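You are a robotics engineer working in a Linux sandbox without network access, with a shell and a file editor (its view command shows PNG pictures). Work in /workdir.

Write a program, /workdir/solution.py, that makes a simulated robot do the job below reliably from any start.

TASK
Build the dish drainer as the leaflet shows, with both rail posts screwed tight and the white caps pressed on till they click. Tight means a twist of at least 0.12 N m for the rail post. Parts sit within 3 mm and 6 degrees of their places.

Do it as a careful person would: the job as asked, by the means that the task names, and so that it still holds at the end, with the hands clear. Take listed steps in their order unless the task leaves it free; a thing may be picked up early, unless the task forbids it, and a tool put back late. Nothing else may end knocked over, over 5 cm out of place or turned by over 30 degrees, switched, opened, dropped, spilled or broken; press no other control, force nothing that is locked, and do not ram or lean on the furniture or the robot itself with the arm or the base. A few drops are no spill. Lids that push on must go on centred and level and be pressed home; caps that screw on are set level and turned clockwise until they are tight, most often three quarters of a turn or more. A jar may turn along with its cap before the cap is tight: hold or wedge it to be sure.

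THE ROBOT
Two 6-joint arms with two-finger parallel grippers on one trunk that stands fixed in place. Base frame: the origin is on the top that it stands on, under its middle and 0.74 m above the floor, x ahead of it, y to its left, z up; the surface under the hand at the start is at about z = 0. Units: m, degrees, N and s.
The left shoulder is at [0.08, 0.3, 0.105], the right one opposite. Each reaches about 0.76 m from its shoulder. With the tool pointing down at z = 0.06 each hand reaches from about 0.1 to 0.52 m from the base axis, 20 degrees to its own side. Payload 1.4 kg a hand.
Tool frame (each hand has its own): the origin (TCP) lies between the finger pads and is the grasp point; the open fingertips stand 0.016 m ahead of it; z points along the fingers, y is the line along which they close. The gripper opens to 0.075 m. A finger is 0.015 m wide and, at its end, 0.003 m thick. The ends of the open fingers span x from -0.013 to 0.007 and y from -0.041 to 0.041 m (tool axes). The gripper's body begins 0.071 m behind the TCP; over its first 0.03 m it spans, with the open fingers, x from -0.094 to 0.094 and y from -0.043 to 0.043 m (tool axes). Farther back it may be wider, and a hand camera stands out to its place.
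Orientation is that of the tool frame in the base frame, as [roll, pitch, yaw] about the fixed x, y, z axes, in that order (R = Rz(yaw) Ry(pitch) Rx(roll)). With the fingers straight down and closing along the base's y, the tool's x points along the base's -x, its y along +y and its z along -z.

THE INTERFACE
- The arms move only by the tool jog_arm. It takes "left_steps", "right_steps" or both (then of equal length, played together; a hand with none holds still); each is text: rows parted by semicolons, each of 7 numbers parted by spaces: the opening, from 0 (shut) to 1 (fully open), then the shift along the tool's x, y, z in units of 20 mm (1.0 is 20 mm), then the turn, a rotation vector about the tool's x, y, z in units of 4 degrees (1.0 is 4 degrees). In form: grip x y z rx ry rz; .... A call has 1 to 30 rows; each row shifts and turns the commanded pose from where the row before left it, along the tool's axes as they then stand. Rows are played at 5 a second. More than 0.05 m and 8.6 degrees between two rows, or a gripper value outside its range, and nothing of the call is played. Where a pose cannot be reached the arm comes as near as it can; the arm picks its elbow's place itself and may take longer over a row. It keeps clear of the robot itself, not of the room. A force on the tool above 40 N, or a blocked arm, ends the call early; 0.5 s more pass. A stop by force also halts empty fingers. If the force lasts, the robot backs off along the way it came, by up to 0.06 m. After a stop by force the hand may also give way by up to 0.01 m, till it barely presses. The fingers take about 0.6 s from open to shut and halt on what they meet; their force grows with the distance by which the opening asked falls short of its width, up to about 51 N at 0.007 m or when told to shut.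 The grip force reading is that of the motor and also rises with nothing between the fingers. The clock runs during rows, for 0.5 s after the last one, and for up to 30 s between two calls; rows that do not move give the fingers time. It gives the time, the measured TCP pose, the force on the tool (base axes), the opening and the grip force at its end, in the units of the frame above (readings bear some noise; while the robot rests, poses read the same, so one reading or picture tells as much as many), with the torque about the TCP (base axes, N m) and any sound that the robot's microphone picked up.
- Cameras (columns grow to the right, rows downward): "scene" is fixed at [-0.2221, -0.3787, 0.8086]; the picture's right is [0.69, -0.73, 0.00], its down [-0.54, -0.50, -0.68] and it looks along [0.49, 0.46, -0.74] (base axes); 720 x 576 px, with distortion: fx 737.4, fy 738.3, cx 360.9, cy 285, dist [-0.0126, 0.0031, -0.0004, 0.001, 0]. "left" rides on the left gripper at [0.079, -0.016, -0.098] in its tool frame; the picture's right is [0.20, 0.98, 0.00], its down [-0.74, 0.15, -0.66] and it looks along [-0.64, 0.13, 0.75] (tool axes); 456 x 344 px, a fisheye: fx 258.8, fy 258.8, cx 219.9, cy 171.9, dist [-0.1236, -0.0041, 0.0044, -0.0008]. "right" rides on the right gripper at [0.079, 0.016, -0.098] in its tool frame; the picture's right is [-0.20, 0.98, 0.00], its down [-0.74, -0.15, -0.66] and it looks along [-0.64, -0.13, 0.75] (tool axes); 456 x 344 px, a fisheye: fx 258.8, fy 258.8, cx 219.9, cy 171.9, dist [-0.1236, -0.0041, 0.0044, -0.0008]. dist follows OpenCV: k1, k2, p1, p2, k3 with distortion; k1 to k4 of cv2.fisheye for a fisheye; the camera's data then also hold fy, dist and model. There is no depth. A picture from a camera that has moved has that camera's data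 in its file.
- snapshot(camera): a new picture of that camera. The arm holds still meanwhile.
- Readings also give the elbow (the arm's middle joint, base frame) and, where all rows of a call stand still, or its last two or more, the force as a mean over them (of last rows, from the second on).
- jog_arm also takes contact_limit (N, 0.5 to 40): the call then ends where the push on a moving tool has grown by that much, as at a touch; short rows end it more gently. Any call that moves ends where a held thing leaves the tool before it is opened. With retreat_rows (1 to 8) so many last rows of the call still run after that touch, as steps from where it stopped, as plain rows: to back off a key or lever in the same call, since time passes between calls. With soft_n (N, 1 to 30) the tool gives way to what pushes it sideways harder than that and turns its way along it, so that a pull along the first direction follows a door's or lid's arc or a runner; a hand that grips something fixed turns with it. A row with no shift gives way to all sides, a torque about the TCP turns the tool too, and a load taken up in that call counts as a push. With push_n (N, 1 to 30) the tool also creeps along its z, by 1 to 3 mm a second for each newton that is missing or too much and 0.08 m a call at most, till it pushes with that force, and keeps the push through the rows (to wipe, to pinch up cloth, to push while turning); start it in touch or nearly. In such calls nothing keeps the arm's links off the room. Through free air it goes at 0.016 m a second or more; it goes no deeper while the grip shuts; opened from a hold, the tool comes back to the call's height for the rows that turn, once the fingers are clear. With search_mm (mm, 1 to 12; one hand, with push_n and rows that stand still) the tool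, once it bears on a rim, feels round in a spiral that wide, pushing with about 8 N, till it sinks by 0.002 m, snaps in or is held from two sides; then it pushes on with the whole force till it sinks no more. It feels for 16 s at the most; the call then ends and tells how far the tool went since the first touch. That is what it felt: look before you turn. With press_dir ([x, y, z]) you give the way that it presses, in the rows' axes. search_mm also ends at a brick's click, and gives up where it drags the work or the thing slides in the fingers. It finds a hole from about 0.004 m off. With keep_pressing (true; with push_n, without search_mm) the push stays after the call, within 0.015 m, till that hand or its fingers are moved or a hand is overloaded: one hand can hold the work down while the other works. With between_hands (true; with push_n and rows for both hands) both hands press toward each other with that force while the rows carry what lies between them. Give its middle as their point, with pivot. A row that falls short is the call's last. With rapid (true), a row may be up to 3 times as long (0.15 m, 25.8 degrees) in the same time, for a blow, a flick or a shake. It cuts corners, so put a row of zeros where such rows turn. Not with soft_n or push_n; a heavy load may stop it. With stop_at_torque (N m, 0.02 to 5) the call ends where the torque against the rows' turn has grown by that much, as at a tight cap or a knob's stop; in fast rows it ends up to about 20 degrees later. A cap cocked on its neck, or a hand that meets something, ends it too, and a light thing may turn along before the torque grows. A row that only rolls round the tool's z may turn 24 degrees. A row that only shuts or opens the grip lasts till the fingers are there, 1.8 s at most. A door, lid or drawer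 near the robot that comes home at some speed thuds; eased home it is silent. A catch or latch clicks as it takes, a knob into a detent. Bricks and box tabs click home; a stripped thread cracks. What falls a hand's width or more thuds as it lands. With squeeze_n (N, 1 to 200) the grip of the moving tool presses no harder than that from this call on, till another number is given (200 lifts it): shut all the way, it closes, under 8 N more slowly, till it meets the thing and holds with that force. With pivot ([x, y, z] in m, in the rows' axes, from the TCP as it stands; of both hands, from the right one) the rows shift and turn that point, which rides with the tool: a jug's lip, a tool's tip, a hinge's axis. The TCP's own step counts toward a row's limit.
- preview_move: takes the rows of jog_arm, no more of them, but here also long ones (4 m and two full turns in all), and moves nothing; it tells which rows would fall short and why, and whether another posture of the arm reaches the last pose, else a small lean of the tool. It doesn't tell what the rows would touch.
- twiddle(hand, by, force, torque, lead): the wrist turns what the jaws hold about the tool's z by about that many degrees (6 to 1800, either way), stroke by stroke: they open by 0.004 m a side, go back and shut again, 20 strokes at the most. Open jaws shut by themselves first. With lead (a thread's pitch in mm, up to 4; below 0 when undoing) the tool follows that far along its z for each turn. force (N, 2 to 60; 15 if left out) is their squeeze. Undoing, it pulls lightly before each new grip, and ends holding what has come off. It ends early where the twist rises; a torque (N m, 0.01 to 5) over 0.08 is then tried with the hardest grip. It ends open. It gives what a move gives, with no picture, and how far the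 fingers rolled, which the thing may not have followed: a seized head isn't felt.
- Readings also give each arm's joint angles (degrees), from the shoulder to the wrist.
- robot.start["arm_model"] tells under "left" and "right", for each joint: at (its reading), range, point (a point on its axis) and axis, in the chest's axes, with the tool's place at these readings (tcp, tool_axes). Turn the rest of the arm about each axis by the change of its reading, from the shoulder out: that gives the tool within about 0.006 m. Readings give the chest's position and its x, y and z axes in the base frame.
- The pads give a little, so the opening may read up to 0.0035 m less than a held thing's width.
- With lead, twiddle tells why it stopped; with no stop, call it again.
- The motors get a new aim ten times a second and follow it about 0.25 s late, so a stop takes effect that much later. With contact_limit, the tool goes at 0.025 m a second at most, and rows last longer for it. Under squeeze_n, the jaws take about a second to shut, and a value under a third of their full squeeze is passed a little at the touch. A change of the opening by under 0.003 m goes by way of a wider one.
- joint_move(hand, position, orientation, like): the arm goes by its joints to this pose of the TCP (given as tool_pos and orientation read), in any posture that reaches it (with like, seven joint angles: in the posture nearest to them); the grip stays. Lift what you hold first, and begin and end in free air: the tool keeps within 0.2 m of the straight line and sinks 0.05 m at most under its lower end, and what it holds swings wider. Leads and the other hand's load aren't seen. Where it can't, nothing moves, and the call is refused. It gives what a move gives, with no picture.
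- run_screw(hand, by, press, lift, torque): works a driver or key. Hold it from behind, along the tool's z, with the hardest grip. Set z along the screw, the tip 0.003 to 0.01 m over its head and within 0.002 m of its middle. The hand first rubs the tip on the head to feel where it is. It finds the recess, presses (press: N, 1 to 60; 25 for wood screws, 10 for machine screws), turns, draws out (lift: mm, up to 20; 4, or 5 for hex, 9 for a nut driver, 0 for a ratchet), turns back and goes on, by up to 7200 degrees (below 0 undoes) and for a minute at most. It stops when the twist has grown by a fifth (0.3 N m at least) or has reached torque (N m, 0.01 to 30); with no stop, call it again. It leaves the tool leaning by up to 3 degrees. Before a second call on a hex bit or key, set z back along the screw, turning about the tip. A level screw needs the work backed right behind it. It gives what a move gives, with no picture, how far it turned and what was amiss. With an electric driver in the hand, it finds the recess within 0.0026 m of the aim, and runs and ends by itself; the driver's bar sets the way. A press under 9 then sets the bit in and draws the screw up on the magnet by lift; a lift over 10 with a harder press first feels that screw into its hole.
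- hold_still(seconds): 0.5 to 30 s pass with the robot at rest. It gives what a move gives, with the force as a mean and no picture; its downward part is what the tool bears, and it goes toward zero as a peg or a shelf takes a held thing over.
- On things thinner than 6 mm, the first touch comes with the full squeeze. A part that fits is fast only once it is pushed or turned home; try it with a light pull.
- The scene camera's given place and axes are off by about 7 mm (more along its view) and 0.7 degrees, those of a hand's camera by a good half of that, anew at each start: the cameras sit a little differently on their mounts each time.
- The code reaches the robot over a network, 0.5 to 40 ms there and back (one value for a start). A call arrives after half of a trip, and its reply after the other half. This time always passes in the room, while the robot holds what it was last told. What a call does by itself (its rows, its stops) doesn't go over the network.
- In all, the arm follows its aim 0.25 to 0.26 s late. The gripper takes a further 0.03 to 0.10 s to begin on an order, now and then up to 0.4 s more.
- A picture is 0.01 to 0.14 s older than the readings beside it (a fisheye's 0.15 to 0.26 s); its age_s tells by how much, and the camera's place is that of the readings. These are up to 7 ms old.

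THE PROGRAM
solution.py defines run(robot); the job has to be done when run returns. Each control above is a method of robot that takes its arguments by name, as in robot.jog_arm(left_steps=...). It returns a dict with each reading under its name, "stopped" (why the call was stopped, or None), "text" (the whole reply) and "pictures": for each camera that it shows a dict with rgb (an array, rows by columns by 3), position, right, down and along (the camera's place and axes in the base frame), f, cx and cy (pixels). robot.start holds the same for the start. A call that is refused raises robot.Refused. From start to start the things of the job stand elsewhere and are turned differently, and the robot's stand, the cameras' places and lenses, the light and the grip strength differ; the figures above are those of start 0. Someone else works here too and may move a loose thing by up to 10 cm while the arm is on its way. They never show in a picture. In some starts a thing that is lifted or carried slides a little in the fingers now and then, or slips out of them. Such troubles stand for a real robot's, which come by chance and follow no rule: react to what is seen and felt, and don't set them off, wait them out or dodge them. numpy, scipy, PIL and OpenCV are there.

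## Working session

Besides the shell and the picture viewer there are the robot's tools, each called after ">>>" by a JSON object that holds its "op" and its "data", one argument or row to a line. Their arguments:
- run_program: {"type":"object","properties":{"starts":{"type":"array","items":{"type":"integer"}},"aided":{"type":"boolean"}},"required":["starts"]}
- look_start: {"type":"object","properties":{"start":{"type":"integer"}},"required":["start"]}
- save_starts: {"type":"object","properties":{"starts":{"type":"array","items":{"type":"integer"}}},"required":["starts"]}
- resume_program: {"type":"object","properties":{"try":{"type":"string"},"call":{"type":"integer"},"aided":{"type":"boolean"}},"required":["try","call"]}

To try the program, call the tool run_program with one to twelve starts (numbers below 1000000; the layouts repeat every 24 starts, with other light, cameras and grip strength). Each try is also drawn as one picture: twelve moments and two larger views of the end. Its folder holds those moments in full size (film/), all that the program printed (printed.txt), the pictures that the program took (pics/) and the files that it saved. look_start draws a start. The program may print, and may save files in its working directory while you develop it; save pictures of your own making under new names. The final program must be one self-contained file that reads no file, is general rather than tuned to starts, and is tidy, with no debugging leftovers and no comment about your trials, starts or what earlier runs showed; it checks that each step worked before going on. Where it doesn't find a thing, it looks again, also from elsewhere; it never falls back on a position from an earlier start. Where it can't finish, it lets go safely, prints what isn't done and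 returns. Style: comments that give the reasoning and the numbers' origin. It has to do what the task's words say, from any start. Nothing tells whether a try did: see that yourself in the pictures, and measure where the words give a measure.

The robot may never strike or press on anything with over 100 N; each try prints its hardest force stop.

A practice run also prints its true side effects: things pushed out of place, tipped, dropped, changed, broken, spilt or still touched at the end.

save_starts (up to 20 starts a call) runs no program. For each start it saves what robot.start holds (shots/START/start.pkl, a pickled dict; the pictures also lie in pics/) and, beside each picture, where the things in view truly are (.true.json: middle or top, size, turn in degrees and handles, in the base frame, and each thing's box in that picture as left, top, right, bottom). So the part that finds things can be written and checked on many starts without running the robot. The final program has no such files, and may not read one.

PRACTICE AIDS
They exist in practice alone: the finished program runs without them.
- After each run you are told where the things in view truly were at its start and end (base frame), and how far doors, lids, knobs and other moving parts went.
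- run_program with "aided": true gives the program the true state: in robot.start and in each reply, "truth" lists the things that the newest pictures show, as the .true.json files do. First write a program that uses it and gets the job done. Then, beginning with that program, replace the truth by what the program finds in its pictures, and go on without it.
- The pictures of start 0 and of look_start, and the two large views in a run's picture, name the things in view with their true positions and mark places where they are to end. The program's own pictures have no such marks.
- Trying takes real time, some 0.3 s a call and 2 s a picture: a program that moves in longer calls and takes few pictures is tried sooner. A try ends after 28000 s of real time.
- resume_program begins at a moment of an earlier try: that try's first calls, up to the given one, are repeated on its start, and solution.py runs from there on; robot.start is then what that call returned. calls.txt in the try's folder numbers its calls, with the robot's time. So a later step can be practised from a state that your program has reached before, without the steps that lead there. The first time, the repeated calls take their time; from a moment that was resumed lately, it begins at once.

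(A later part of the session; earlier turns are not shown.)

```bash
cd /workdir && cat src/50_parts.py src/75_survey.py
```

```text
# ---------------------------------------------------------------- things

class Solid:
    """A box, or with no width a cylinder, round a thing's z axis; sizes in mm."""

    def __init__(self, low, high, length, width=None):
        self.round = width is None
        self.half = np.array([length, width or length, high - low]) * MM / 2
        self.middle = (low + high) * MM / 2 * EZ

    def distance(self, points):
        p = points - self.middle
        d = np.stack([norm(p[..., :2]), np.abs(p[..., 2])], -1) - self.half[1:] if self.round else np.abs(p) - self.half
        return norm(np.maximum(d, 0)) + np.minimum(d.max(-1), 0)

    def entry(self, eye, rays, swell):
        """How far each ray runs till it meets the solid, made larger all round by swell."""
        eye, half, rays = eye - self.middle, self.half + swell, rays + 1e-9
        a, b = (-half - eye) / rays, (half - eye) / rays
        near, far = np.minimum(a, b).max(-1), np.maximum(a, b).min(-1)
        if self.round:
            square, mixed = (rays[..., :2] ** 2).sum(-1), rays[..., :2] @ eye[:2]
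            root = np.sqrt(np.maximum(mixed ** 2 - square * (eye[:2] @ eye[:2] - half[0] ** 2), 0))
            near, far = np.maximum(near, (-mixed - root) / square), np.minimum(far, (root - mixed) / square)
        return np.where((near < far) & (near > 0), near, np.inf)

    def rim(self, spacing):
        if self.round:
            return circle(self.half[0], max(int(2 * np.pi * self.half[0] / spacing), 5))
        corners = np.array([(1, 1, 0), (-1, 1, 0), (-1, -1, 0), (1, -1, 0), (1, 1, 0)]) * self.half
        return np.concatenate([np.linspace(a, b, int(norm(b - a) / spacing) + 1, endpoint=False)
                               for a, b in zip(corners, corners[1:])])

    def skin(self, spacing):
        levels = np.linspace(-1, 1, int(2 * self.half[2] / spacing) + 2) * self.half[2]
        return np.concatenate([self.rim(spacing) + self.middle + z * EZ for z in levels])

    def outline(self, eye):
        """The silhouette as the eye sees it: points, tangents, and directions that lead off the solid."""
        eye, parts = eye - self.middle, []
        spacing = np.clip(self.half.max() / 8, 4 * MM, 12 * MM)
        if self.round:
            radius, tall = self.half[1], self.half[2] * EZ
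            toward, half = np.arctan2(eye[1], eye[0]), np.arccos(min(radius / norm(eye[:2]), 1))
            for spoke in spin(2, toward + np.array([half, -half]))[:, :3, 0]:
                parts.append(line_outline(radius * spoke - tall, radius * spoke + tall, spoke, spacing))
            for way in (-1, 1):
                face_shows = way * eye[2] > tall[2]
                arc = np.linspace(half, 2 * np.pi - half, 11) if face_shows else np.linspace(-half, half, 11)
                spokes = spin(2, toward + arc[1:-1])[:, :3, 0]
                parts.append((radius * spokes + way * tall, np.cross(EZ, spokes), spokes + way * EZ))
        else:
            faces = np.r_[np.eye(3), -np.eye(3)]
            beyond = faces @ eye - np.abs(faces) @ self.half
            facing = beyond >= min(beyond.max(), 0)
            for a in faces[facing]:
                for b in faces[~facing & (faces @ a == 0)]:
                    along = np.cross(a, b)
                    parts.append(line_outline((a + b - along) * self.half, (a + b + along) * self.half, a + b, spacing))
        return placed(pose(self.middle), join(*parts))


class Kind:
    """A shape, with its origin in the middle of the face that it rests on, and its colour.

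    Things whose sides look as grey as the table have a ring (height, radius) on top that stands out.
    """

    def __init__(self, name, colour, *solids, ring=None, weight=0.0):
        self.name, self.colour, self.solids, self.ring, self.weight = name, colour, solids, ring, weight
        self.round, self.half, self.middle = solids[0].round, solids[0].half, solids[0].middle
        self.width = 2 * self.half[1]
        self.low = min(s.middle[2] - s.half[2] for s in solids)
        self.high = max(s.middle[2] + s.half[2] for s in solids)

    def skin(self, spacing=13 * MM):
        return np.concatenate([s.skin(spacing) for s in self.solids])

    def rests(self):
        """The ways it can come to rest on something level, the steadiest first."""
        side = shift(z=self.half[1]) @ spin(0, np.pi / 2) @ pose(-self.middle)
        if self in RODS:
            return [side]
        return [pose(), side] + [shift(z=self.high) @ spin(0, np.pi)] * (self is CAP)

    def outline(self, T, eye, whole=True):
        eye = apply(inverse(T), eye)
        points, tangents, outward = join(*[s.outline(eye) for s in self.solids])
        # An edge counts only where the thing's other solids are neither in front of it nor behind it.
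        bare = np.all([np.isinf(s.entry(eye, unit(points - eye), -0.5 * MM)) for s in self.solids], 0)
        bare &= whole | (points[:, 2] > -MM)        # the post's stud does not have its colour
        outline = points[bare], tangents[bare], outward[bare]
        if self in (CAP, PLATE_PEG, GLASS_PEG) and whole and eye[2] > self.high:
            # The near rim of the top shows as clearly as the far one, and would be taken for it.
            crease = hole_outline(2 * self.middle, self.half[0], 20 if self is CAP else 16)
            outline = join(outline, [part[crease[2] @ eye < 0] for part in crease])
        if self is CAP and whole:
            # Between the fingers, only its near and far edges tell anything.
            outline = [part[np.abs(outline[0] @ unit(np.cross(eye, EZ))) < 7.5 * MM] for part in outline]
        elif self.ring and unit(eye - self.high * EZ)[2] > 0.15:
            z, radius = np.array(self.ring) * MM
            points, tangents, inward = hole_outline(z * EZ, radius, 32)
            sides = (outline[0][:, 2] < z - MM) & whole
            outline = join([part[sides] for part in outline], (points, tangents, inward if self is CUP else -inward))
        if self is RAIL and whole and eye[2] > self.high:
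            outline = join(outline, *[hole_outline(np.array([x, 0, self.high]), 5.75 * MM, 12) for x in (-0.1, 0.1)])
        return placed(T, outline)


# Sizes measured in calibrated close-up pictures. A post is a body, a spigot on top and a stud below.
BASE = Kind("base", "wood", Solid(0, 28, 320, 170))
POST = Kind("rail post", "wood", Solid(0, 115, 22), Solid(115, 135, 10), Solid(-13, 0, 8), weight=0.35)
RAIL = Kind("cloth rail", "dark wood", Solid(0, 16, 236, 24), weight=0.55)
CUP = Kind("cutlery cup", "steel", Solid(0, 100, 56), ring=(100, 25.5), weight=0.9)
PLATE_PEG = Kind("plate peg", "wood", Solid(0, 95, 12))
GLASS_PEG = Kind("glass peg", "dark wood", Solid(0, 135, 12))
CAP = Kind("cap", "white", Solid(0, 18, 21), Solid(21.5, 22, 12.5), ring=(17, 10.5))
RODS = POST, PLATE_PEG, GLASS_PEG
LONG_HOLDER = Kind("holder of the plate pegs", "green", Solid(0, 22, 220, 89))
SHORT_HOLDER = Kind("holder of the posts", "green", Solid(0, 22, 140, 89))
LEAFLET = Kind("leaflet", "white", Solid(0, 297, 2, 420))
LEAFLET_LEAN = 28 * DEG
PEG_DEPTH, CUP_DEPTH, CAP_DEPTH = 18 * MM, 18 * MM, 12 * MM
THREAD, FIRST_TURN = 5 * MM, 45 * DEG       # a post's stud drops in freely up to its last 5 mm
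# What comes in each holder, and where its origin is.
SLOTS = {LONG_HOLDER: [(PLATE_PEG, (x, y, 6)) for x in (-90, -45, 0, 45, 90) for y in (-27, 27)],
         SHORT_HOLDER: [(GLASS_PEG, (x, 25, 6)) for x in (-50, 0, 50)] + [(POST, (x, -25, 22)) for x in (-35, 35)]}


class Thing:
    """A thing in the room; it rides with its parent, which may be another thing or an arm."""

    def __init__(self, kind, place, parent=None):
        self.kind, self.fitted = kind, False
        self.put(place, parent)

    def put(self, place, parent=None):
        self.parent, self.local = parent, place if parent is None else inverse(parent.pose) @ place

    @property
    def pose(self):
        return self.local if self.parent is None else self.parent.pose @ self.local

    @property
    def middle(self):
        return apply(self.pose, self.kind.middle)

    @property
    def skin(self):
        return apply(self.pose, self.kind.skin())


class Site(Thing):
    """A place for a part; depth is how far it goes into, or over, what it stands on."""

    def __init__(self, kind, place, parent=None, depth=0.0, final=False):
        super().__init__(kind, place, parent)
        self.depth, self.final = depth, final

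    def has(self, part):
        """Whether the part's lower end is in this place, if not yet all the way."""
        gap = (part.pose - self.pose)[:3, 3]
        return norm(gap[:2]) < (18 if self.kind is CAP else 8) * MM and abs(gap[2]) < self.depth - 5 * MM and part.pose[2, 2] > 0.9


def sites(stand):
    """The places in a holder, or those on the base in the leaflet's order.

    Within a step of the leaflet, the order keeps what is already fitted out of the hand's way.
    """
    def ordered(holes, direction):
        return [HOLES[k] for k in sorted(holes, key=lambda k: apply(stand.pose, HOLES[k]) @ direction)]

    if stand.kind is not BASE:
        return [Site(kind, stand.pose @ pose(np.array(at) * MM), stand, stand.kind.high - at[2] * MM - kind.low)
                for kind, at in SLOTS[stand.kind]]
    steps = [(POST, ordered(POST_HOLES, -EY), 0, -POST.low),
             (RAIL, [HOLES[POST_HOLES].mean(0)], 2 * POST.half[2], POST.high - 2 * POST.half[2]),
             (CUP, [RECESS], -CUP_DEPTH, CUP_DEPTH),
             (PLATE_PEG, ordered(BACK_ROW, EY) + ordered(FRONT_ROW, EY), -PEG_DEPTH, PEG_DEPTH),
             (GLASS_PEG, ordered(GLASS_HOLES, -EX), -PEG_DEPTH, PEG_DEPTH),
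             (CAP, ordered(GLASS_HOLES, -EX), GLASS_PEG.high - PEG_DEPTH - CAP_DEPTH, CAP_DEPTH)]
    return [Site(kind, stand.pose @ pose(hole + z * EZ), stand, depth, True)
            for kind, holes, z, depth in steps for hole in holes]


def obstacle(place, *sizes):
    return Thing(Kind("obstacle", None, Solid(*sizes)), place)


def limbs(arm, q=PARKED):
    """An arm as three plain obstacles: upper arm, forearm and hand."""
    shoulder, elbow, _, _, tool = arm.frames(q)
    return [obstacle(shoulder, -45, 300, 95), obstacle(elbow @ shift(x=-0.02), -30, 290, 120),
            obstacle(tool, -215, 16, 220, 110)]


# ---------------------------------------------------------------- taking stock

# The share of a thing's outline that has to show for it to count as still there, and as newly found.
STILL_THERE, FOUND = 0.45, 0.65
# The merit with which a fallen part is believed at once, and when all of the table has been looked at.
SURE, LIKELY = 0.9, 0.65
# What tells a lying part's ends apart (mm along and above its axis): the post's stud, the cup's last holes, the cap's mouth.
DARK_SPOTS = {POST: (-7, 0), CUP: (78, 28), CAP: (1, 0)}
STOCK = {LONG_HOLDER: 1, SHORT_HOLDER: 1, RAIL: 1, CUP: 1, CAP: 3, POST: 2, GLASS_PEG: 3, PLATE_PEG: 10}


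class Survey:
    """Finds the things of the job and keeps track of them."""

    def __init__(self, world, eyes):
        self.world, self.eyes, self.base = world, eyes, None
        self.cells = grid(*[np.arange(low + 0.06, high, 0.04) for low, high in WORK_AREA], [0.0])
        self.cells[::2, 2] = CUP.high
        # What has to be looked for, what has just been found, and where the jaws have shut on nothing.
        self.doubted, self.vouched, self.missed = [], [], []

    def first_look(self):
        world, eyes = self.world, self.eyes
        for arm in world.arms:
            arm.move(np.linspace(arm.q, PARKED, 11)[1:])
        if not any(eyes.calibrate(eyes.tour(self.cells, count)) for count in (10, 6)):
            raise Setback("the base is nowhere to be seen")
        self.base = self.base or world.add(Thing(BASE, eyes.calibration.board))
        for arm in world.arms:
            if not any(eyes.calibrate(eyes.tour(apply(self.base.pose, HOLES), 4, arm=arm)) > 1 for _ in range(2)):
                raise Setback(f"the {arm.side} camera does not make out the base")
        self.base.put(eyes.calibration.board)
        eyes.balance()
        views = eyes.views
        if not world.of(LEAFLET):
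            self.find_leaflet(views)
        if not self.take_stock(views, SURE):
            views = views + eyes.tour(self.cells, 12)
            self.take_stock(views, LIKELY)
        self.find_clutter(views)
        # A wall runs along the table's left side, beyond the left arm's plate and beyond all that is on the table.
        edge = max(thing.skin[:, 1].max() for thing in world.things if thing.kind.colour)
        world.unseen = [wall(max(0.44, edge + 0.02))]
        return True

    def find_leaflet(self, views):
        """The leaflet stands somewhere close behind the base, as a tent."""
        x, y = self.base.pose[:2, 3]
        leaflet = self.world.add(Thing(LEAFLET, shift(x + 0.14, y) @ spin(1, LEAFLET_LEAN)))
        for search in (0.1, 0.01):
            place, support = self.eyes.fit(leaflet, views, search)
            leaflet.put(place)
        trace('leaflet', place[:3, 3], yaw_of(place) / DEG, support)
        self.world.add(obstacle(place @ shift(z=LEAFLET.high) @ spin(1, -2 * LEAFLET_LEAN), -297, -8, 2, 410))

    def find_clutter(self, views):
        """Whatever else stands on the table becomes an obstacle: blobs that no picture sees the bare table through."""
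        solid = self.eyes.top_view({view: self.eyes.likeness(view, "anything") for view in views}, 0.05) > 0.7
        depth = distance_transform_edt(np.pad(solid, 1))[1:-1, 1:-1] * CELL
        known = [thing for thing in self.world.things if thing is not self.world.table]
        while depth.max() > 12 * MM:
            i, j = np.unravel_index(depth.argmax(), depth.shape)
            place, radius = shift(*(WORK_AREA[:, 0] + np.array([i, j]) * CELL)), min(depth[i, j], 0.04)
            cv2.circle(depth, (int(j), int(i)), int(1.7 * radius / CELL), 0.0, -1)
            if self.world.distances(place[:3, 3] + np.outer([0.01, 0.1], EZ), known, 0.05).min() > 0.04:
                self.world.add(obstacle(place, 0, 100, 2 * radius / MM + 6))

    def take_stock(self, views, needed):
        """Enters what the pictures show of the job's things; tells whether all of them are known then."""
        world = self.world
        for kind, count in STOCK.items():
            while len(world.of(kind)) < count:
                thing = self.find_fallen(kind, views, needed) if kind in RODS else self.find(kind, views)
                if not thing:
                    break
                world.add(thing)
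                if kind in SLOTS:
                    self.fill(thing, views)
        return all(len(world.of(kind)) >= count for kind, count in STOCK.items())

    def fill(self, holder, views):
        """Enters the parts that show in a holder, trying it both ways round."""
        world, trials = self.world, []
        for place in holder.pose @ spin(2, np.array([0, np.pi])):
            holder.put(place)
            parts = [Thing(site.kind, site.pose, holder) for site in sites(holder)]
            world.things += parts
            holder.put(self.eyes.fit(holder, views, 4 * MM)[0])
            trials.append((np.nan_to_num([self.eyes.fit(part, views, 2 * MM)[1] for part in parts]), parts, holder.pose))
            del world.things[-len(parts):]
            trace('  holder', holder.pose[:2, 3] * 1000, yaw_of(holder.pose) / DEG, trials[-1][0])
        supports, parts, place = max(trials, key=lambda trial: trial[0].sum())
        holder.put(place)
        world.things += [part for part, support in zip(parts, supports) if support > 0.3]

    def find(self, kind, views):
        """A thing of this kind that stands on the table as it should and that the world does not yet hold, or None."""
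        eyes, images = self.eyes, {view: self.eyes.likeness(view, kind.colour) for view in views}
        # The pegs in a holder hide much of its outline.
        best = 0.3 if kind in SLOTS else FOUND, None
        for score, guess in eyes.guesses(kind, pose(), images, 1 if kind in SLOTS else 6):
            thing = Thing(kind, guess)
            for search in (8 * MM if kind.round else 20 * MM, 2 * MM):
                place, support = eyes.fit(thing, views, search)
                thing.put(place)
            if support > best[0]:
                trace('  guess', kind.name, score, support, thing.middle * 1000, place[:3, 2])
                best = support, thing
            if best[1] and best[0] + score > 1.1:
                break
        return best[1]

    def find_fallen(self, kind, views, needed):
        """A part that has fallen on the table, on something low, across its edge or into a hole; or None.

        A place's merit is the share of the outline that shows there, plus half of how well it stands out on the map.
        """
        world, eyes, found = self.world, self.eyes, [(0, None)]
        images = {view: eyes.novelty(view, kind.colour) for view in views}

        def fitted(rest, place, search):
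            place, support = eyes.fit(Thing(kind, world.settled(kind, rest, place)), views, search)
            overlap = -world.distances(apply(place, kind.skin()), world.things, FAR).min()
            return np.nan_to_num(support) - ramp(overlap, 3 * MM, 30 * MM), place

        for z, rest in product((0, BOARD[2] / 2, BOARD[2]), kind.rests()):
            for score, place in eyes.guesses(kind, shift(z=z) @ rest, images, 2):
                middle = apply(place, kind.middle)
                # The map hardly tells which way a stubby part lies.
                yaws = np.arange(0, 180 if kind in (CUP, CAP) and abs(rest[2, 2]) < 0.5 else 1, 15) * DEG
                place = max((fitted(rest, pose(middle) @ turn @ pose(-middle) @ place, max(kind.width / 3, 10 * MM))
                             for turn in spin(2, yaws)), key=lambda each: each[0])[1]
                for search in (5 * MM, 2 * MM):
                    support, place = fitted(rest, place, search)
                if abs((apply(place, kind.middle) - middle)[2]) < 10 * MM:
                    trace('  fallen', '%.2f %.2f' % (score, support), z, int(rest[2, 2] * 1.5), apply(place, kind.middle) * 1000, place[:3, 2 if kind.round else 0])
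                    misses = sum(norm(spot - middle) < 25 * MM for spot in self.missed)
                    found.append((support + score / 2 - 0.12 * misses, place))
        merit, place = max(found, key=lambda each: each[0])
        if kind in DARK_SPOTS and merit and abs(place[2, 2]) < 0.7:
            ends = [place, place @ pose(2 * kind.middle) @ spin(1, np.pi)]
            along, above = np.outer(DARK_SPOTS[kind], MM * EZ)
            place = ends[eyes.darker(apply(np.array(ends), along) + above, kind.width / 6, views)]
        found = [(needed, None), (merit, merit and Thing(kind, place))]
        for site in [site for stand in world.of(BASE, *SLOTS) for site in sites(stand) if site.kind is kind]:
            if not any(site.has(part) for part in world.of(kind)):
                found.append((np.nan_to_num(eyes.fit(site, views, 2 * MM)[1]) + 0.15, Thing(kind, site.pose, site.parent)))
                trace('  in hole', kind.name, found[-1][0], site.middle * 1000)
        return max(found, key=lambda each: each[0])[1]

    def sight_base(self, view):
        """Takes the base's place anew from a close picture, since work on it pushes it about."""
        world, eyes, base = self.world, self.eyes, self.base
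        standing = [thing for thing in world.things if thing.parent is base]
        empty = np.flatnonzero(world.distances(apply(base.pose, HOLES), standing, FAR) > 5 * MM)
        fits = [fit_board(view, base.pose, empty, lambda points: eyes.in_sight(view, points, [base]), reaches)
                for reaches in ((4, 2.5, 1.5), (12, 8, 4, 2.5, 1.5))]
        place, information, hits = max(fits, key=lambda fit: fit[2].sum())
        if hits.sum() < max(10, 0.6 * len(hits)):
            trace('  base unseen', hits.sum(), len(hits))
            return 0 if len(hits) > 30 else np.nan
        eyes.calibration.update(view, place, information)
        trace('  base', hits.sum(), len(hits), eyes.calibration.surprise, (eyes.calibration.board - base.pose)[:2, 3] * 1000, yaw_of(inverse(base.pose) @ eyes.calibration.board) / DEG)
        base.put(eyes.calibration.board)
        return hits.mean()

    def sight(self, thing, views):
        """Takes a thing's place anew if it is about where it was; gives the share of its outline that shows there."""
        eyes, kind, holder = self.eyes, thing.kind, thing.parent
        if thing is self.base:
            return np.fmax.reduce([self.sight_base(view) for view in views])
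        if holder:
            self.sight(holder, views)
        if kind in SLOTS:
            thing.put(flat_pose(*thing.pose[:2, 3], yaw_of(thing.pose)))
        expected = thing.pose
        if not kind.round:
            # The sides of a long thing look the same when it has been pushed along them.
            place, support = eyes.fit(thing, views, (kind.half[0], 10 * MM), frame=expected)
        elif holder:
            # The holes are wider than the pegs, which may stand upright in them or lean by about 8 degrees.
            fits, upright = [eyes.fit(thing, views, 4 * MM, STANDING)], flat_pose(*expected[:2, 3], yaw_of(expected), expected[2, 3])
            for lean in np.r_[[np.zeros(3)], circle(4 * DEG, 6), circle(8 * DEG, 12)] if fits[0][1] < 0.85 else []:
                thing.put(upright @ nudge(np.r_[0, 0, 0, lean]), holder)
                fits.append(eyes.fit(thing, views, 2 * MM, STANDING))
            place, support = max(fits, key=lambda fit: np.nan_to_num(fit[1]) + 0.12 * (fit is fits[0]))
        else:
            place, support = eyes.fit(thing, views, 10 * MM)
        trace('  sight', kind.name, support, apply(place, kind.middle) * 1000, (place - expected)[:2, 3] * 1000, place[:2, 2] / DEG)
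        thing.put(place if support > STILL_THERE else expected, holder)
        return support

    def review(self):
        """Checks from above that the loose things are still where they were, as someone else works here too."""
        loose = [thing for thing in self.world.things if thing.kind.colour and not thing.parent and thing.kind is not LEAFLET]
        views = self.eyes.tour(np.array([thing.middle for thing in loose]), 3)
        self.doubted += [thing for thing in loose if self.sight(thing, views) < STILL_THERE]
        self.resolve()
        return True

    def doubt(self, thing):
        """Breaks off a step because a close picture does not show a thing, unless others have just shown it there."""
        if thing not in self.vouched:
            self.doubted.append(thing)
            raise Setback(f"the {thing.kind.name} does not show where it was")

    def resolve(self):
        while self.doubted:
            self.locate(self.doubted[-1])
            self.doubted.pop()

    def tours(self, near):
        """Ever more pictures of the table, first close round a point and then of all of it."""
        views = []
        for radius, count in ((0.17, 4), (0.3, 5), (2, 10)):
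            away = norm((self.cells - near)[:, :2])
            views = views + self.eyes.tour(self.cells[away < away.min() + radius], count, views)
            yield views

    def locate(self, thing):
        """Looks for a thing that may have been moved, or for a lost one, which is not in the world."""
        world, kind = self.world, thing.kind
        known, riders = thing in world.things, [each for each in world.things if each.parent is thing]
        trace('locate', kind.name, thing.middle * 1000)
        for count, views in enumerate(self.tours(thing.middle)):
            if thing.parent and self.sight(thing.parent, views) < STILL_THERE:
                return self.locate(thing.parent)
            if known and self.sight(thing, views) > (STILL_THERE + FOUND) / 2:
                return self.vouched.append(thing)
            with world.without(thing, *riders):
                upright = known and kind not in RODS and not count and thing.skin[:, 2].max() < kind.high + 3 * MM
                found = (self.find(kind, views) if upright or kind not in GRIPS
                         else self.find_fallen(kind, views, SURE if count < 2 else LIKELY))
            if found:
                place = found.pose
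                self.vouched.append(thing)
                if kind not in GRIPS and place[:3, 0] @ thing.pose[:3, 0] < 0:
                    place = place @ spin(2, np.pi)
                if thing is self.base:
                    self.eyes.calibration.replace(place)
                thing.put(place, found.parent)
                return None if known else world.things.append(thing)
        print(f"No {kind.name} is to be seen.")
        if known and kind in GRIPS:
            world.things.remove(thing)
```

```bash
cd /workdir && cat src/60_world.py && sed -n 1,311p src/30_arm.py
```

```text
# ---------------------------------------------------------------- the room, and ways through it

# Friction and lag leave a travelling hand up to about a centimetre off its path.
CLEARANCE = 18 * MM
FAR = 40 * MM
# About how far the hand's outer parts go when a joint turns by a radian.
JOINT_SWEEP = np.array([0.35, 0.35, 0.3, 0.22, 0.18, 0.1])


def sweep(a, b):
    return norm((a - b) * JOINT_SWEEP)


def wall(y):
    return obstacle(shift(y=y + 0.5), 0, 2000, 3000, 1000)


class World:
    """All that is known to be in the room, and how to move the arms among it."""

    def __init__(self, robot):
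        self.arms = [Arm(robot, side) for side in ("left", "right")]
        self.random = np.random.default_rng(0)
        self.table = obstacle(pose(), -100, 0, 3000, 3000)
        # The robot's own fixed parts: a mast that leans back between the arms, and each arm's foot and plate.
        mast = shift(z=0.1) @ spin(1, -27 * DEG)
        self.things = [self.table, obstacle(pose(), 0, 120, 110), obstacle(mast, 0, 700, 96)]
        for arm in self.arms:
            self.things += [obstacle(pose(arm.foot), 0, 130, 100), obstacle(pose(arm.foot), 0, 6, 74, 204)]
        # By its own readings, the robot also refuses to enter at least these spaces (mapped with preview_move).
        self.barred = self.things[1:3] + [obstacle(pose(arm.foot), *sizes) for arm in self.arms
                                          for sizes in ((0, 66, 78, 218), (50, 135, 122))]
        # Space that the arms keep out of until they have looked: all that is lower than the tallest part,
        # the far side where the leaflet stands, and all to the left of where the left arm starts.
        self.unseen = [obstacle(pose(), 0, 165, 3000, 3000), wall(0.39),
                       obstacle(shift(x=0.39) @ spin(1, LEAFLET_LEAN) @ shift(x=0.2), 0, 300, 400, 3000)]

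    def of(self, *kinds):
        return [thing for thing in self.things if thing.kind in kinds]

    def add(self, thing):
        self.things.append(thing)
        return thing

    @contextmanager
    def without(self, *things):
        """Takes things out of the room for a while, so that they hide nothing."""
        everything, self.things = self.things, [thing for thing in self.things if thing not in things]
        yield
        self.things = everything

    def other(self, arm):
        return self.arms[1 - self.arms.index(arm)]

    def distances(self, points, things, within):
        """The distance from each point to the nearest of these things, or about `within` if that is less."""
        flat = points.reshape(-1, 3)
        x, y, z = np.ascontiguousarray(flat.T)
        least, most, nearest = flat.min(0), flat.max(0), np.full(len(flat), within)
        for thing in things:
            T = thing.pose
            for solid in thing.kind.solids:
                middle, half = apply(T, solid.middle), np.abs(T[:3, :3]) @ solid.half + within
                if (middle - half < most).all() and (middle + half > least).all():
                    near = np.flatnonzero((np.abs(z - middle[2]) < half[2]) & (np.abs(y - middle[1]) < half[1]))
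                    near = near[np.abs(x[near] - middle[0]) < half[0]]
                    nearest[near] = np.minimum(nearest[near], solid.distance((flat[near] - T[:3, 3]) @ T[:3, :3]))
        return nearest.reshape(points.shape[:-1])

    def around(self, arm, ignore=()):
        """What an arm must keep off. One arm works at a time, and the other is parked meanwhile."""
        things = [thing for thing in self.things if thing is not arm.held and thing not in ignore]
        return things + self.unseen + limbs(self.other(arm))

    def gaps(self, arm, q, opening, ignore=()):
        """The free space round each of the arm's balls, for each row of joint angles."""
        centres, radii = arm.balls(q, opening)
        gaps = self.distances(centres, self.around(arm, ignore), LINK_RADIUS + FAR)
        shoulder, *_, tool = arm.frames(q)
        hand = apply(tool @ inverse(arm.true_pose(q)), centres[:, LINK_BALLS:])
        upper = apply(inverse(shoulder), hand)
        upper[..., 2] -= np.clip(upper[..., 2], 0, arm.lengths[0])
        upper = norm(upper) - LINK_RADIUS
        upper[:, 1:1 + len(HAND_BALLS)] -= 12 * MM
        gaps[:, LINK_BALLS:] = np.min([gaps[:, LINK_BALLS:], upper, self.distances(hand, self.barred, LINK_RADIUS + FAR)], 0)
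        return np.minimum(gaps - radii, FAR)

    def clearance(self, arm, q):
        """The least free space round the arm and what it holds."""
        gaps = self.gaps(arm, q, max(arm.width, arm.opening)).min(1)
        if arm.held:
            skin = apply(arm.true_pose(q) @ arm.held.local, arm.held.kind.skin())
            gaps = np.minimum(gaps, self.distances(skin, self.around(arm), FAR).min(1))
        return gaps

    def depths(self, eye, rays, things, swell=0.0):
        """How far each ray runs till it meets one of these things."""
        depths = np.full(rays.shape[:-1], np.inf)
        for thing in things:
            T = thing.pose
            for solid in thing.kind.solids:
                depths = np.minimum(depths, solid.entry((eye - T[:3, 3]) @ T[:3, :3], rays @ T[:3, :3], swell))
        return depths

    def settled(self, kind, rest, place):
        """The pose in which a part rests on what is under this place: flat, or across the edge of something low."""
        middle = apply(place, kind.middle)
        place = flat_pose(*middle[:2], yaw_of(place @ inverse(rest))) @ rest
        middle, skin = apply(place, kind.middle), apply(place, kind.skin(5 * MM))
        skin, heights = skin[skin[:, 2] < 1.5 * MM], np.arange(0, 0.05, MM)
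        inside = self.distances(skin[:, None] * [1, 1, 0] + np.outer(heights - MM / 2, EZ), self.things, MM) < 0
        along, slopes = place[:3, 2 if kind.round else 0], np.linspace(-0.5, 0.5, 101)
        rises = ((inside * heights).max(1) - np.outer(slopes, (skin - middle)[:, :2] @ along[:2])).max(1)
        best = (rises + 3 * MM * np.abs(slopes)).argmin()
        return pose(middle) @ nudge(np.r_[rises[best] * EZ, slopes[best] * np.cross(along, EZ)]) @ pose(-middle) @ place

    def shaft(self, arm, q):
        """The way straight up from these joints to where there is room, and the clearance along it."""
        rises = np.arange(0, 0.15, 0.005)
        path = arm.joints_for(shift(z=rises[1:]) @ arm.true_pose(q))
        path = np.r_[[q], path[np.cumprod(arm.room(path) > 2 * DEG) > 0]]
        gaps = np.maximum(self.clearance(arm, path), 0)
        free = np.cumprod(gaps > np.minimum(np.maximum.accumulate(gaps), 5 * MM) - 2 * MM)
        count = 1 + np.where(free, np.minimum(gaps, CLEARANCE) - 0.02 * rises[:len(gaps)], -1).argmax()
        return path[:count], gaps[:count]

    def crawl(self, arm, q, count):
        """A way out of a tight place: of many small steps, always the one that leads to most room and toward parking."""
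        path, step = [q], np.zeros(6)
        while len(path) < count and sweep(path[-1], PARKED) > 0.02:
            steps = unit(2 * step + self.random.normal(size=(80, 6)))
            q = np.clip(path[-1] + 8 * MM * steps / JOINT_SWEEP, *(arm.limits + [2 * DEG, -2 * DEG]).T)
            best = (self.clearance(arm, q) - 0.2 * sweep(q, PARKED)).argmax()
            path, step = path + [q[best]], steps[best]
        return np.array(path), self.clearance(arm, np.array(path))

    def connect(self, arm, ends, count, wanted):
        """A way between two stances that keeps the wanted clearance, and the clearance along it; or None.

        The shortest way over so many random stopovers, most of them higher up, is checked leg by leg;
        a blocked leg is struck out and the search repeated.
        """
        tight = self.clearance(arm, ends)

        def surplus(q, wanted):
            # The ends may be in tight places; from there the demand grows gradually.
            gaps = self.clearance(arm, q)
            return gaps, gaps - np.minimum((tight - 2 * MM + 0.15 * sweep(q[:, None], ends)).min(1), wanted)

        share, size = np.clip(self.random.uniform(-0.4, 1.4, (count, 1)), 0, 1), self.random.uniform(0.15, 1.2, (count, 1))
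        stray = size * DEG * self.random.normal([0, -22, 0, 0, 0, 0], [6, 9, 14, 14, 10, 10], (count, 6))
        nodes = np.clip(ends[0] + share * (ends[1] - ends[0]) + stray, *(arm.limits + [4 * DEG, -4 * DEG]).T)
        nodes = np.r_[ends, nodes[surplus(nodes, wanted + 5 * MM)[1] > 0] if count else nodes]
        lengths, legs = sweep(nodes[:, None], nodes) + 0.04, {}
        for _ in range(1 + count):
            before, chain = dijkstra(lengths, indices=1, return_predecessors=True)[1], [0]
            while before[chain[-1]] >= 0:
                chain.append(before[chain[-1]])
            if len(chain) == 1:
                break
            for i, j in zip(chain, chain[1:]):
                if (i, j) not in legs:
                    q = np.linspace(nodes[i], nodes[j], int(sweep(nodes[i], nodes[j]) / 0.012) + 3)
                    gaps, spare = surplus(q, wanted)
                    if spare.min() < 0:
                        lengths[i, j] = lengths[j, i] = 0
                        break
                    legs[i, j] = q, gaps
            else:
                return join(*[legs[leg] for leg in zip(chain, chain[1:])])
        return None

    def route(self, arm, goal):
        """A free way to the goal, and the clearance along it: a plain one, or one that crawls out of both ends."""
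        if np.isnan(goal).any() or self.clearance(arm, goal[None]) < 0:
            raise Setback(f"there is no room for the {arm.side} hand")
        for count in (0, 60):
            way = self.connect(arm, np.array([arm.q, goal]), count, CLEARANCE)
            if way:
                return way
        for count, wanted in ((8, CLEARANCE), (20, CLEARANCE), (45, CLEARANCE / 2), (100, CLEARANCE / 3)):
            out, back = self.crawl(arm, arm.q, count), self.crawl(arm, goal, count)
            way = self.connect(arm, np.array([out[0][-1], back[0][-1]]), 60, wanted)
            if way and all(gaps.min() > min(gaps[0] - 2 * MM, wanted) for _, gaps in (out, back)):
                return join(out, way, (back[0][::-1], back[1][::-1]))
        raise Setback(f"there is no free way for the {arm.side} hand")

    @staticmethod
    def paced(arm, q, gaps):
        """Cuts a way into rows that stay under jog_arm's limits, and are shorter where there is little room."""
        T = arm.frames(q)[-1]
        steps = inverse(T[:-1]) @ T[1:]
        rows = np.max([norm(steps[:, :3, 3]) / 0.036, norm(turn_of(steps)) / (7 * DEG),
                       np.abs(np.diff(q, axis=0)).max(1) / (9 * DEG)], 0)
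        clock = np.r_[0, np.cumsum(rows / np.clip(0.12 + 1.3 * gaps[1:] / FAR, 0.12, 1))]
        # Half and quarter rows at the ends keep the hand from swinging past its goal.
        times = np.cumsum(np.r_[0.5, np.ones(int(clock[-1])), 0.5, 0.25, 0.1])
        times *= clock[-1] / times[-1]
        return np.stack([np.interp(times, clock, angles) for angles in q.T], -1)

    def rise(self, arm):
        path, gaps = self.shaft(arm, arm.q)
        if len(path) > 1:
            arm.move(self.paced(arm, path, gaps))

    def park(self, arm):
        if sweep(arm.q, PARKED) > 0.02:
            self.rise(arm)
            arm.move(self.paced(arm, *self.route(arm, PARKED)))

    def go(self, arm, goal, opening=None):
        """Brings an arm up, across, and down to rest at the goal; the other one first withdraws."""
        self.rise(arm)
        self.park(self.other(arm))
        arm.anchor()
        arm.opening = arm.opening if arm.held else opening
        path, gaps = self.shaft(arm, goal)
        arm.move(self.paced(arm, *join(self.route(arm, path[-1]), (path[::-1], gaps[::-1]))), still=2)


# ---------------------------------------------------------------- the arms
# Joints here: azimuth, shoulder, elbow, wrist pitch, side tilt (0 when straight), roll.

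DOWN = pose(turn=np.diag([-1.0, 1.0, -1.0]))
MAX_OPENING = 75 * MM
LINK_RADIUS, LINK_BALLS = 45 * MM, 9
PARKED = np.array([0, -25, 45, 70, 0, 0]) * DEG     # the hand high over its own side of the table
# Each joint is a spring toward its aim (N m per radian). Friction holds it back by a fixed angle and by a share of its
# load, as if a force acted at the hand's middle; a little of the hand's weight is not carried; damping holds a joint
# back by a share of what it covers in a row. All of this comes from comparing aims with readings.
STIFFNESS = np.array([80, 80, 80, 10, 10, 10.0])
FRICTION = np.array([0.32, 0.0, 0.05, 0.45, 0.62, 0.55]) * DEG
LOAD_FRICTION, SAG = np.array([0, 4.1, 4.1, 1.0, 1.0, 0]), 0.45      # N
HAND_MIDDLE = np.array([-0.04, 0, -0.11])
LAG = np.array([0.3, 0.3, 0.3, 0.75, 0.75, 0.75])
TURN_BACK = np.array([0.35, 0.9, 0.9, 0.8, 0.8, 0.8])      # the share of its friction at which a joint turns back
# One finger's edges in mm (tool x, distance from its pad's face, tool z), fitted to hand camera pictures:
# down the sloping far side, round the tip, and up the outside of the straight near side.
FINGER = np.array([(-56.4, 2.6, -43.8), (-17.2, -0.1, -0.9), (-4.2, -0.2, 13.8), (5.2, 0.0, 14.2),
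                   (7.0, 2.1, 14.7), (7.1, 7.1, -13.5), (7.1, 21.6, -48.5), (4.1, 25.8, -52.2)]) * MM
FINGER_SAMPLES = (8, 5, 2, 1, 6, 8, 3)
# What makes the true hand differ from the one that is read, with the likely size of each: joint zeros,
# sag of four joints under gravity, link lengths, the foot's place and lean, the hand's place and lean.
ERROR_SPREAD = np.r_[np.array([1, 1.5, 1.5, 2.5, 2.5, 2.5]) * DEG, [1.0 * DEG] * 4, [2 * MM] * 3,
                     [6 * MM] * 3, [0.7 * DEG] * 2, [1 * MM] * 3, [0.25 * DEG] * 2]


def tool_pose(position, azimuth, pitch):
    """The hand pointing down, then pitched so that its fingers point toward the azimuth; the jaws stay level."""
    return pose(position) @ spin(2, azimuth) @ spin(1, -np.asarray(pitch)) @ DOWN


def finger_outline(opening):
    points, tangents, outward = [], [], []
    for side in (1, -1):
        corners = (FINGER + [0, opening / 2, 0]) * [1, side, 1]
        middle = np.array([-4 * MM, side * (opening / 2 + 4 * MM), -15 * MM])
        for a, b, count in zip(corners, corners[1:], FINGER_SAMPLES):
            points.append(np.linspace(a, b, count + 2)[1:-1])
            tangents.append(np.tile(unit(b - a), (count, 1)))
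            outward.append(unit(points[-1] - middle))
    return np.concatenate(points), np.concatenate(tangents), np.concatenate(outward)


def finger_balls():
    """Balls (x, distance from the pad's face, z, radius) that cover one finger, a wedge that thickens upward."""
    levels = [(13, -6, 2.5), (6, -11, 2.5), (-2, -18, 2.7), (-10, -25, 3.3), (-19, -33, 4.7), (-30, -44, 7),
              (-43, -56, 10), (-58, -94, 13)]
    return np.array([(x, r, z, r) for z, far, r in levels
                     for x in np.linspace(far + r, 7 - r, int((7 - far - 2 * r) / max(1.8 * r, 8.5)) + 2)]) * MM


FINGER_BALLS = finger_balls()
# The rest of the hand in mm, measured in pictures of it: body, motor, cable box and the camera's stalk.
HAND_BALLS = np.array([(x, y, -74, 17) for x in (-79, -55, -32, -8) for y in (-28, 0, 28)]
                      + [(-44, 0, z, 34) for z in (-110, -145, -180)] + [(-84, 0, -98, 18)]
                      + [(x, 0, -120, 12) for x in (0, 20, 40, 60)]) * MM


def row(step, opening):
    numbers = np.r_[min(opening / MAX_OPENING, 1), step[:3, 3] / 0.02, turn_of(step) / (4 * DEG)]
    return " ".join(f"{number:.5f}" for number in numbers)


class Setback(Exception):
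    """A step did not work out; the caller may look again and retry."""


class Arm:
    """One arm: its geometry, its calibration, and the calls that move it."""

    def __init__(self, robot, side):
        self.robot, self.side = robot, side
        model = robot.start["arm_model"][side]
        points = np.array(model["point"]) + robot.start["chest position"]
        at, ranges = np.array(model["at"]) * DEG, np.array(model["range"]) * DEG
        self.foot = np.r_[points[0, :2], 0.0]
        self.shoulder = shift(norm((points[1] - points[0])[:2]), 0, points[1, 2])
        upper, fore = points[3] - points[1], points[4] - points[3]
        tilt_axis = np.array(model["axis"][5])
        wrist = points[5] + tilt_axis * (tilt_axis @ (points[4] - points[5]))
        self.lengths = np.array([norm(upper), norm(fore), norm(wrist - points[4])])
        self.elbow_bend = np.arccos(unit(fore)[2]) - at[1] - at[3]
        self.reach = pose(np.array(model["tool_axes"]) @ (model["tcp"] - wrist + robot.start["chest position"]))
        self.limits = np.array([np.sort(ranges[0] * model["axis"][0][2]), ranges[1], ranges[3], ranges[4],
                                ranges[5] - np.pi / 2, ranges[6]])
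        # Rows are poses, so keep off the straight elbow and the sideways wrist, where poses leave joints open.
        self.limits[2, 0], self.limits[4] = 12 * DEG - self.elbow_bend, (-70 * DEG, 70 * DEG)
        self.error = np.zeros(len(ERROR_SPREAD))
        self.held, self.strain, self.clicked = None, np.zeros(6), False
        self.note(robot.start)
        self.mount = inverse(self.read) @ View(robot.start["pictures"][side]).pose
        self.aim, self.opening = self.q.copy(), MAX_OPENING

    def frames(self, q, longer=np.zeros(3)):
        """Poses of the shoulder, elbow, wrist pitch joint, wrist centre and tool."""
        q, (upper, fore, hand) = np.moveaxis(np.asarray(q), -1, 0), self.lengths + longer
        shoulder = pose(self.foot) @ spin(2, q[0]) @ self.shoulder @ spin(1, q[1])
        elbow = shoulder @ shift(z=upper) @ spin(1, q[2] + self.elbow_bend)
        knuckle = elbow @ shift(z=fore) @ spin(1, q[3] - self.elbow_bend - np.pi)
        wrist = knuckle @ shift(z=-hand)
        return shoulder, elbow, knuckle, wrist, wrist @ spin(0, q[4]) @ spin(2, q[5]) @ DOWN @ self.reach

    def solve(self, T):
        """The joints at which the tool reads T; not-a-number where that is out of reach."""
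        W = T @ inverse(self.reach) @ DOWN
        centre = W[..., :3, 3] - self.foot
        azimuth = np.arctan2(centre[..., 1], centre[..., 0])
        R = spin(2, -azimuth) @ W
        lean = np.arctan2(R[..., 0, 2], R[..., 2, 2])
        tilt, roll = -np.arcsin(np.clip(R[..., 1, 2], -1, 1)), np.arctan2(R[..., 1, 0], R[..., 1, 1])
        upper, fore, hand = self.lengths
        out = norm(centre[..., :2]) + hand * np.sin(lean) - self.shoulder[0, 3]
        up = centre[..., 2] + hand * np.cos(lean) - self.shoulder[2, 3]
        cosine = (out ** 2 + up ** 2 - upper ** 2 - fore ** 2) / (2 * upper * fore)
        bend = np.arccos(np.where(np.abs(cosine) < 1, cosine, np.nan))
        shoulder = np.arctan2(out, up) - np.arctan2(fore * np.sin(bend), upper + fore * np.cos(bend))
        elbow = bend - self.elbow_bend
        return np.stack([azimuth, shoulder, elbow, wrap(lean + np.pi - shoulder - elbow), tilt, roll], -1)

    def true_pose(self, q, error=None):
        """Where the tool really is when the joints read q."""
        e = self.error if error is None else error
        shoulder, elbow, knuckle, wrist, tool = self.frames(q)
        weight = apply(tool, HAND_MIDDLE)
        sag = np.zeros(np.shape(q))
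        for joint, frame, axis, span in ((1, shoulder, 1, 0.3), (2, elbow, 1, 0.3), (3, knuckle, 1, 0.1),
                                         (4, wrist, 0, 0.06)):
            lever = np.cross(weight - frame[..., :3, 3], -EZ)
            sag[..., joint] = e[5 + joint] * (lever * frame[..., :3, axis]).sum(-1) / span
        stand = pose(self.foot) @ nudge(np.r_[e[13:18], 0]) @ pose(-self.foot)
        return stand @ self.frames(q + e[:6] + sag, e[10:13])[-1] @ nudge(np.r_[e[18:23], 0])

    def joints_for(self, T):
        """The joint readings that put the tool really at T."""
        wanted = T
        for _ in range(4):
            q = self.solve(wanted)
            wanted = wanted @ inverse(self.true_pose(q)) @ T
        return self.solve(wanted)

    def room(self, q):
        """The angle left to the nearest joint limit; very negative out of reach."""
        return np.nan_to_num(np.minimum(q - self.limits[:, 0], self.limits[:, 1] - q).min(-1), nan=-9.0)

    def balls(self, q, opening):
        """Centres and radii of balls that cover the arm; those of the links come first."""
        shoulder, elbow, knuckle, wrist, _ = self.frames(q + self.error[:6])
        fingers = FINGER_BALLS + [0, opening / 2, 0, 0]
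        camera = np.r_[apply(self.mount, -0.017 * EZ), 0.024]
        hand = np.r_[[camera], HAND_BALLS, fingers, fingers * [1, -1, 1, 1]]
        links = [apply(shoulder, np.outer([0.2], EZ)), apply(elbow, np.outer(np.linspace(0, self.lengths[1], 6), EZ)),
                 apply(wrist, np.outer([0.04, 0.075], EX))]
        return (np.concatenate(links + [apply(self.true_pose(q), hand[:, :3])], -2),
                np.r_[[LINK_RADIUS] * 7, 0.036, 0.036, hand[:, 3]])

    def rates(self, q, point):
        """How a point that rides with the tool shifts with each joint."""
        places = apply(self.frames(q + 1e-5 * np.eye(7, 6, -1))[-1], point)
        return (places[1:] - places[0]).T / 1e-5

    def give(self, point):
        """How far a point of the tool gives way for each newton on it, as a matrix in base axes."""
        rates = self.rates(self.q, point)
        return rates @ (rates / STIFFNESS).T

    @property
    def pose(self):
        return self.true_pose(self.q)

    def note(self, reply):
        self.angles, self.posture = reply[self.side + "_orientation"], reply[self.side + "_joint angles"]
        self.read = pose(reply[self.side + "_tool_pos"], Rotation.from_euler("xyz", self.angles, degrees=True).as_matrix())
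        self.q = self.solve(self.read)
        self.width = reply[self.side + "_gripper_width"]
        self.twist = reply[self.side + "_wrist_torque"][2]
        self.clicked |= "snap" in (reply.get("heard") or "")
        self.force, self.reply = np.array(reply[self.side + "_ft_force"]), reply  # trace
        return reply

    def grips(self, kind):
        """Whether the shut jaws stand as far apart as such a thing is wide; the pads give by about 1.5 mm."""
        return abs(self.width + 1.5 * MM - kind.width) < 3 * MM

    def rows(self, path, opening=None):
        """The jog rows that lead the aim through these joint angles, one row for each unless it is too long."""
        if opening is not None:
            self.opening = opening
        rows = []
        for q in path:
            step = inverse(self.frames(self.aim)[-1]) @ self.frames(q)[-1]
            count = int(max(norm(step[:3, 3]) / 0.04, norm(turn_of(step)) / (8 * DEG))) + 1
            T = self.frames(np.linspace(self.aim, q, count + 1))[-1]
            rows += [row(step, self.opening) for step in inverse(T[:-1]) @ T[1:]]
            self.aim = np.array(q)
        return rows

    def allows(self, q, opening):
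        """Asks the robot whether it would go to these joint angles, which it may refuse near its own body."""
        step = inverse(self.frames(self.aim)[-1]) @ self.frames(q)[-1]
        return "no clear posture" not in self.robot.preview_move(**{self.side + "_steps": row(step, opening)})["text"]

    def jog(self, rows, **options):
        for first in range(0, len(rows), 30):
            reply = self.note(self.robot.jog_arm(**{self.side + "_steps": ";".join(rows[first:first + 30])}, **options))
            if reply["stopped"] or "out of reach" in reply["text"]:
                self.aim, self.strain = self.q.copy(), np.zeros(6)
                self.anchor()
                raise Setback(f"the {self.side} arm was held up ({reply['stopped'] or 'out of reach'})")

    def loads(self, q):
        """By what angles friction holds each joint back there, and by what angles weight bends it."""
        lever = self.rates(q, HAND_MIDDLE)[2] / STIFFNESS
        sag = SAG * lever
        if self.held:
            sag += self.held.kind.weight * self.rates(q, apply(self.held.local, self.held.kind.middle))[2] / STIFFNESS
        return FRICTION + LOAD_FRICTION * np.abs(lever), sag

    def within_limits(self, path, point):
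        """Where a path passes the wrist's limits a little, the hand stays askew, with a point of the tool in place."""
        if self.room(path).min() < -8 * DEG:
            raise Setback(f"the {self.side} hand cannot reach there")
        kept = np.clip(path, *(self.limits + [DEG, -DEG]).T)
        for k in np.flatnonzero((kept != path).any(1)):
            rates = self.rates(kept[k], point)
            kept[k, :3] += np.linalg.pinv(rates[:, :3], 0.1) @ rates @ (path[k] - kept[k])
        return kept

    def move(self, path, opening=None, still=0, forces=np.zeros(3), point=np.zeros(3), **options):
        """Leads the joints through a path, a row for each entry, while a point of the tool pushes with these forces.

        The aims run ahead of the path by the joints' friction and lag, and by what their springs need for the force.
        """
        path, last, aims = self.within_limits(path, point), self.q, []
        way = np.clip((self.aim - self.strain - self.q) / (self.loads(self.q)[0] + 1e-6), -1, 1)
        for q, following, force in zip(path, np.r_[path[1:], path[-1:]], np.broadcast_to(forces, (len(path), 3))):
            (friction, sag), moves = self.loads(q), np.abs(q - last) > 0.1 * DEG
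            way, last = np.where(moves, np.sign(q - last), way), np.where(moves, q, last)
            self.strain = sag + force @ self.rates(q, point) / STIFFNESS
            aims.append(np.clip(q + way * friction + LAG * (following - q) + self.strain, *self.limits.T))
        self.jog(self.rows(aims + aims[-1:] * still, opening), **options)

    def settle(self, path, point):
        """Follows a path through free air, then corrects by the readings till a point of the tool is where it should be.

        A joint that has to turn back gets less than its full friction added, so that it stops short rather than beyond.
        """
        self.move(path, still=1, point=point)
        q, friction = self.within_limits(path, point)[-1], self.loads(path[-1])[0]
        for count in range(3):
            miss = q - self.q
            trace('      settle', count, self.rates(q, point) @ miss * 1000, miss / DEG)
            if norm(self.rates(q, point) @ miss * [1, 1, 0.3]) < 0.8 * MM:
                break
            pull = np.maximum(np.sign(miss) * (self.aim - self.strain - self.q), TURN_BACK * friction)
            aim = np.where(np.abs(miss) > 0.08 * DEG, q + self.strain + np.sign(miss) * pull, self.aim)
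            self.jog(self.rows([np.clip(aim, *self.limits.T)] * 2))

    def grip(self, opening, **options):
        """Sets the jaws. The springs are slackened first, or the hand would jump as it lets go."""
        self.strain = SAG * self.rates(self.q, HAND_MIDDLE)[2] / STIFFNESS
        self.jog(self.rows([self.q + self.strain]) + self.rows([self.aim] * 2, opening), **options)

    def anchor(self):
        """Sets the aim to where the arm is. Rows are relative, so the aim drifts by millimetres over many calls."""
        with suppress(self.robot.Refused):
            reply = self.robot.joint_move(hand=self.side, position=self.read[:3, 3].tolist(),
                                          orientation=self.angles, like=self.posture)
            self.aim, self.strain = self.q.copy(), np.zeros(6)
            self.note(reply)

    def view(self, picture, width):
        """A picture of this hand's camera with the calibrated pose, and with the gripper blanked out."""
        view = View(picture)
        view.arm, view.q, view.pose = self, self.q, self.mount
        for side in (1, -1):
            rim = (np.r_[FINGER, [(0.007, 0.028, -0.075), (-0.08, 0, -0.075)]] + [0, width / 2, 0]) * [1, side, 1]
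            pad = np.array([(0.007, 0, 0.014), (0.007, 0, -0.075)]) + [0, side * width / 2, 0]
            for corners in (rim, np.r_[pad, rim[[8, 7, 6, 5, 4]]], np.r_[pad, rim[[9, 0, 1, 2]]]):
                edge = np.linspace(corners, np.roll(corners, -1, 0), 6, axis=1).reshape(-1, 3)
                polygon = [np.round(view.project(edge)).astype(np.int32)]
                cv2.polylines(cv2.fillPoly(view.open, polygon, 0), polygon, True, 0, 5)
        body = view.project(np.linspace((0.007, -0.075, -0.059), (0.007, 0.075, -0.059), 20))
        cv2.fillPoly(view.open, [np.r_[body, body[[-1, 0]] + [0, 400]].astype(np.int32)], 0)
        view.pose = self.pose @ self.mount
        return view

    def look(self):
        reply = self.robot.snapshot(camera=self.side)
        self.clicked |= "snap" in (reply.get("heard") or "")
        return self.view(reply["pictures"][self.side], self.width)

    def find_mount(self, picture):
        """Finds how the camera really sits on the hand, from where the fingers show in its picture."""
        view = View(picture)
        view.pose = inverse(self.read) @ view.pose
        dark = -np.log(view.smooth.max(2) + 10)
        points, tangents, outward = finger_outline(self.width)

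        def moved(x):
            return pose(view.eye) @ nudge(x) @ pose(-view.eye)

        shifts = grid(*[np.arange(-12, 12.1, 1.2) * MM] * 3)
        start = shifts[contrast(view, (points, tangents, outward), shifts, dark).argmax()]
        x, _, hits = fit_edges(view, lambda x: (apply(moved(x), points), tangents, outward),
                               [4 * MM] * 3 + [0.25 * DEG] * 3, dark, (3, 2, 1.5), np.r_[start, 0, 0, 0])
        if hits.mean() > 0.7:
            self.mount = inverse(moved(x)) @ view.pose
        return hits.mean() > 0.7
```

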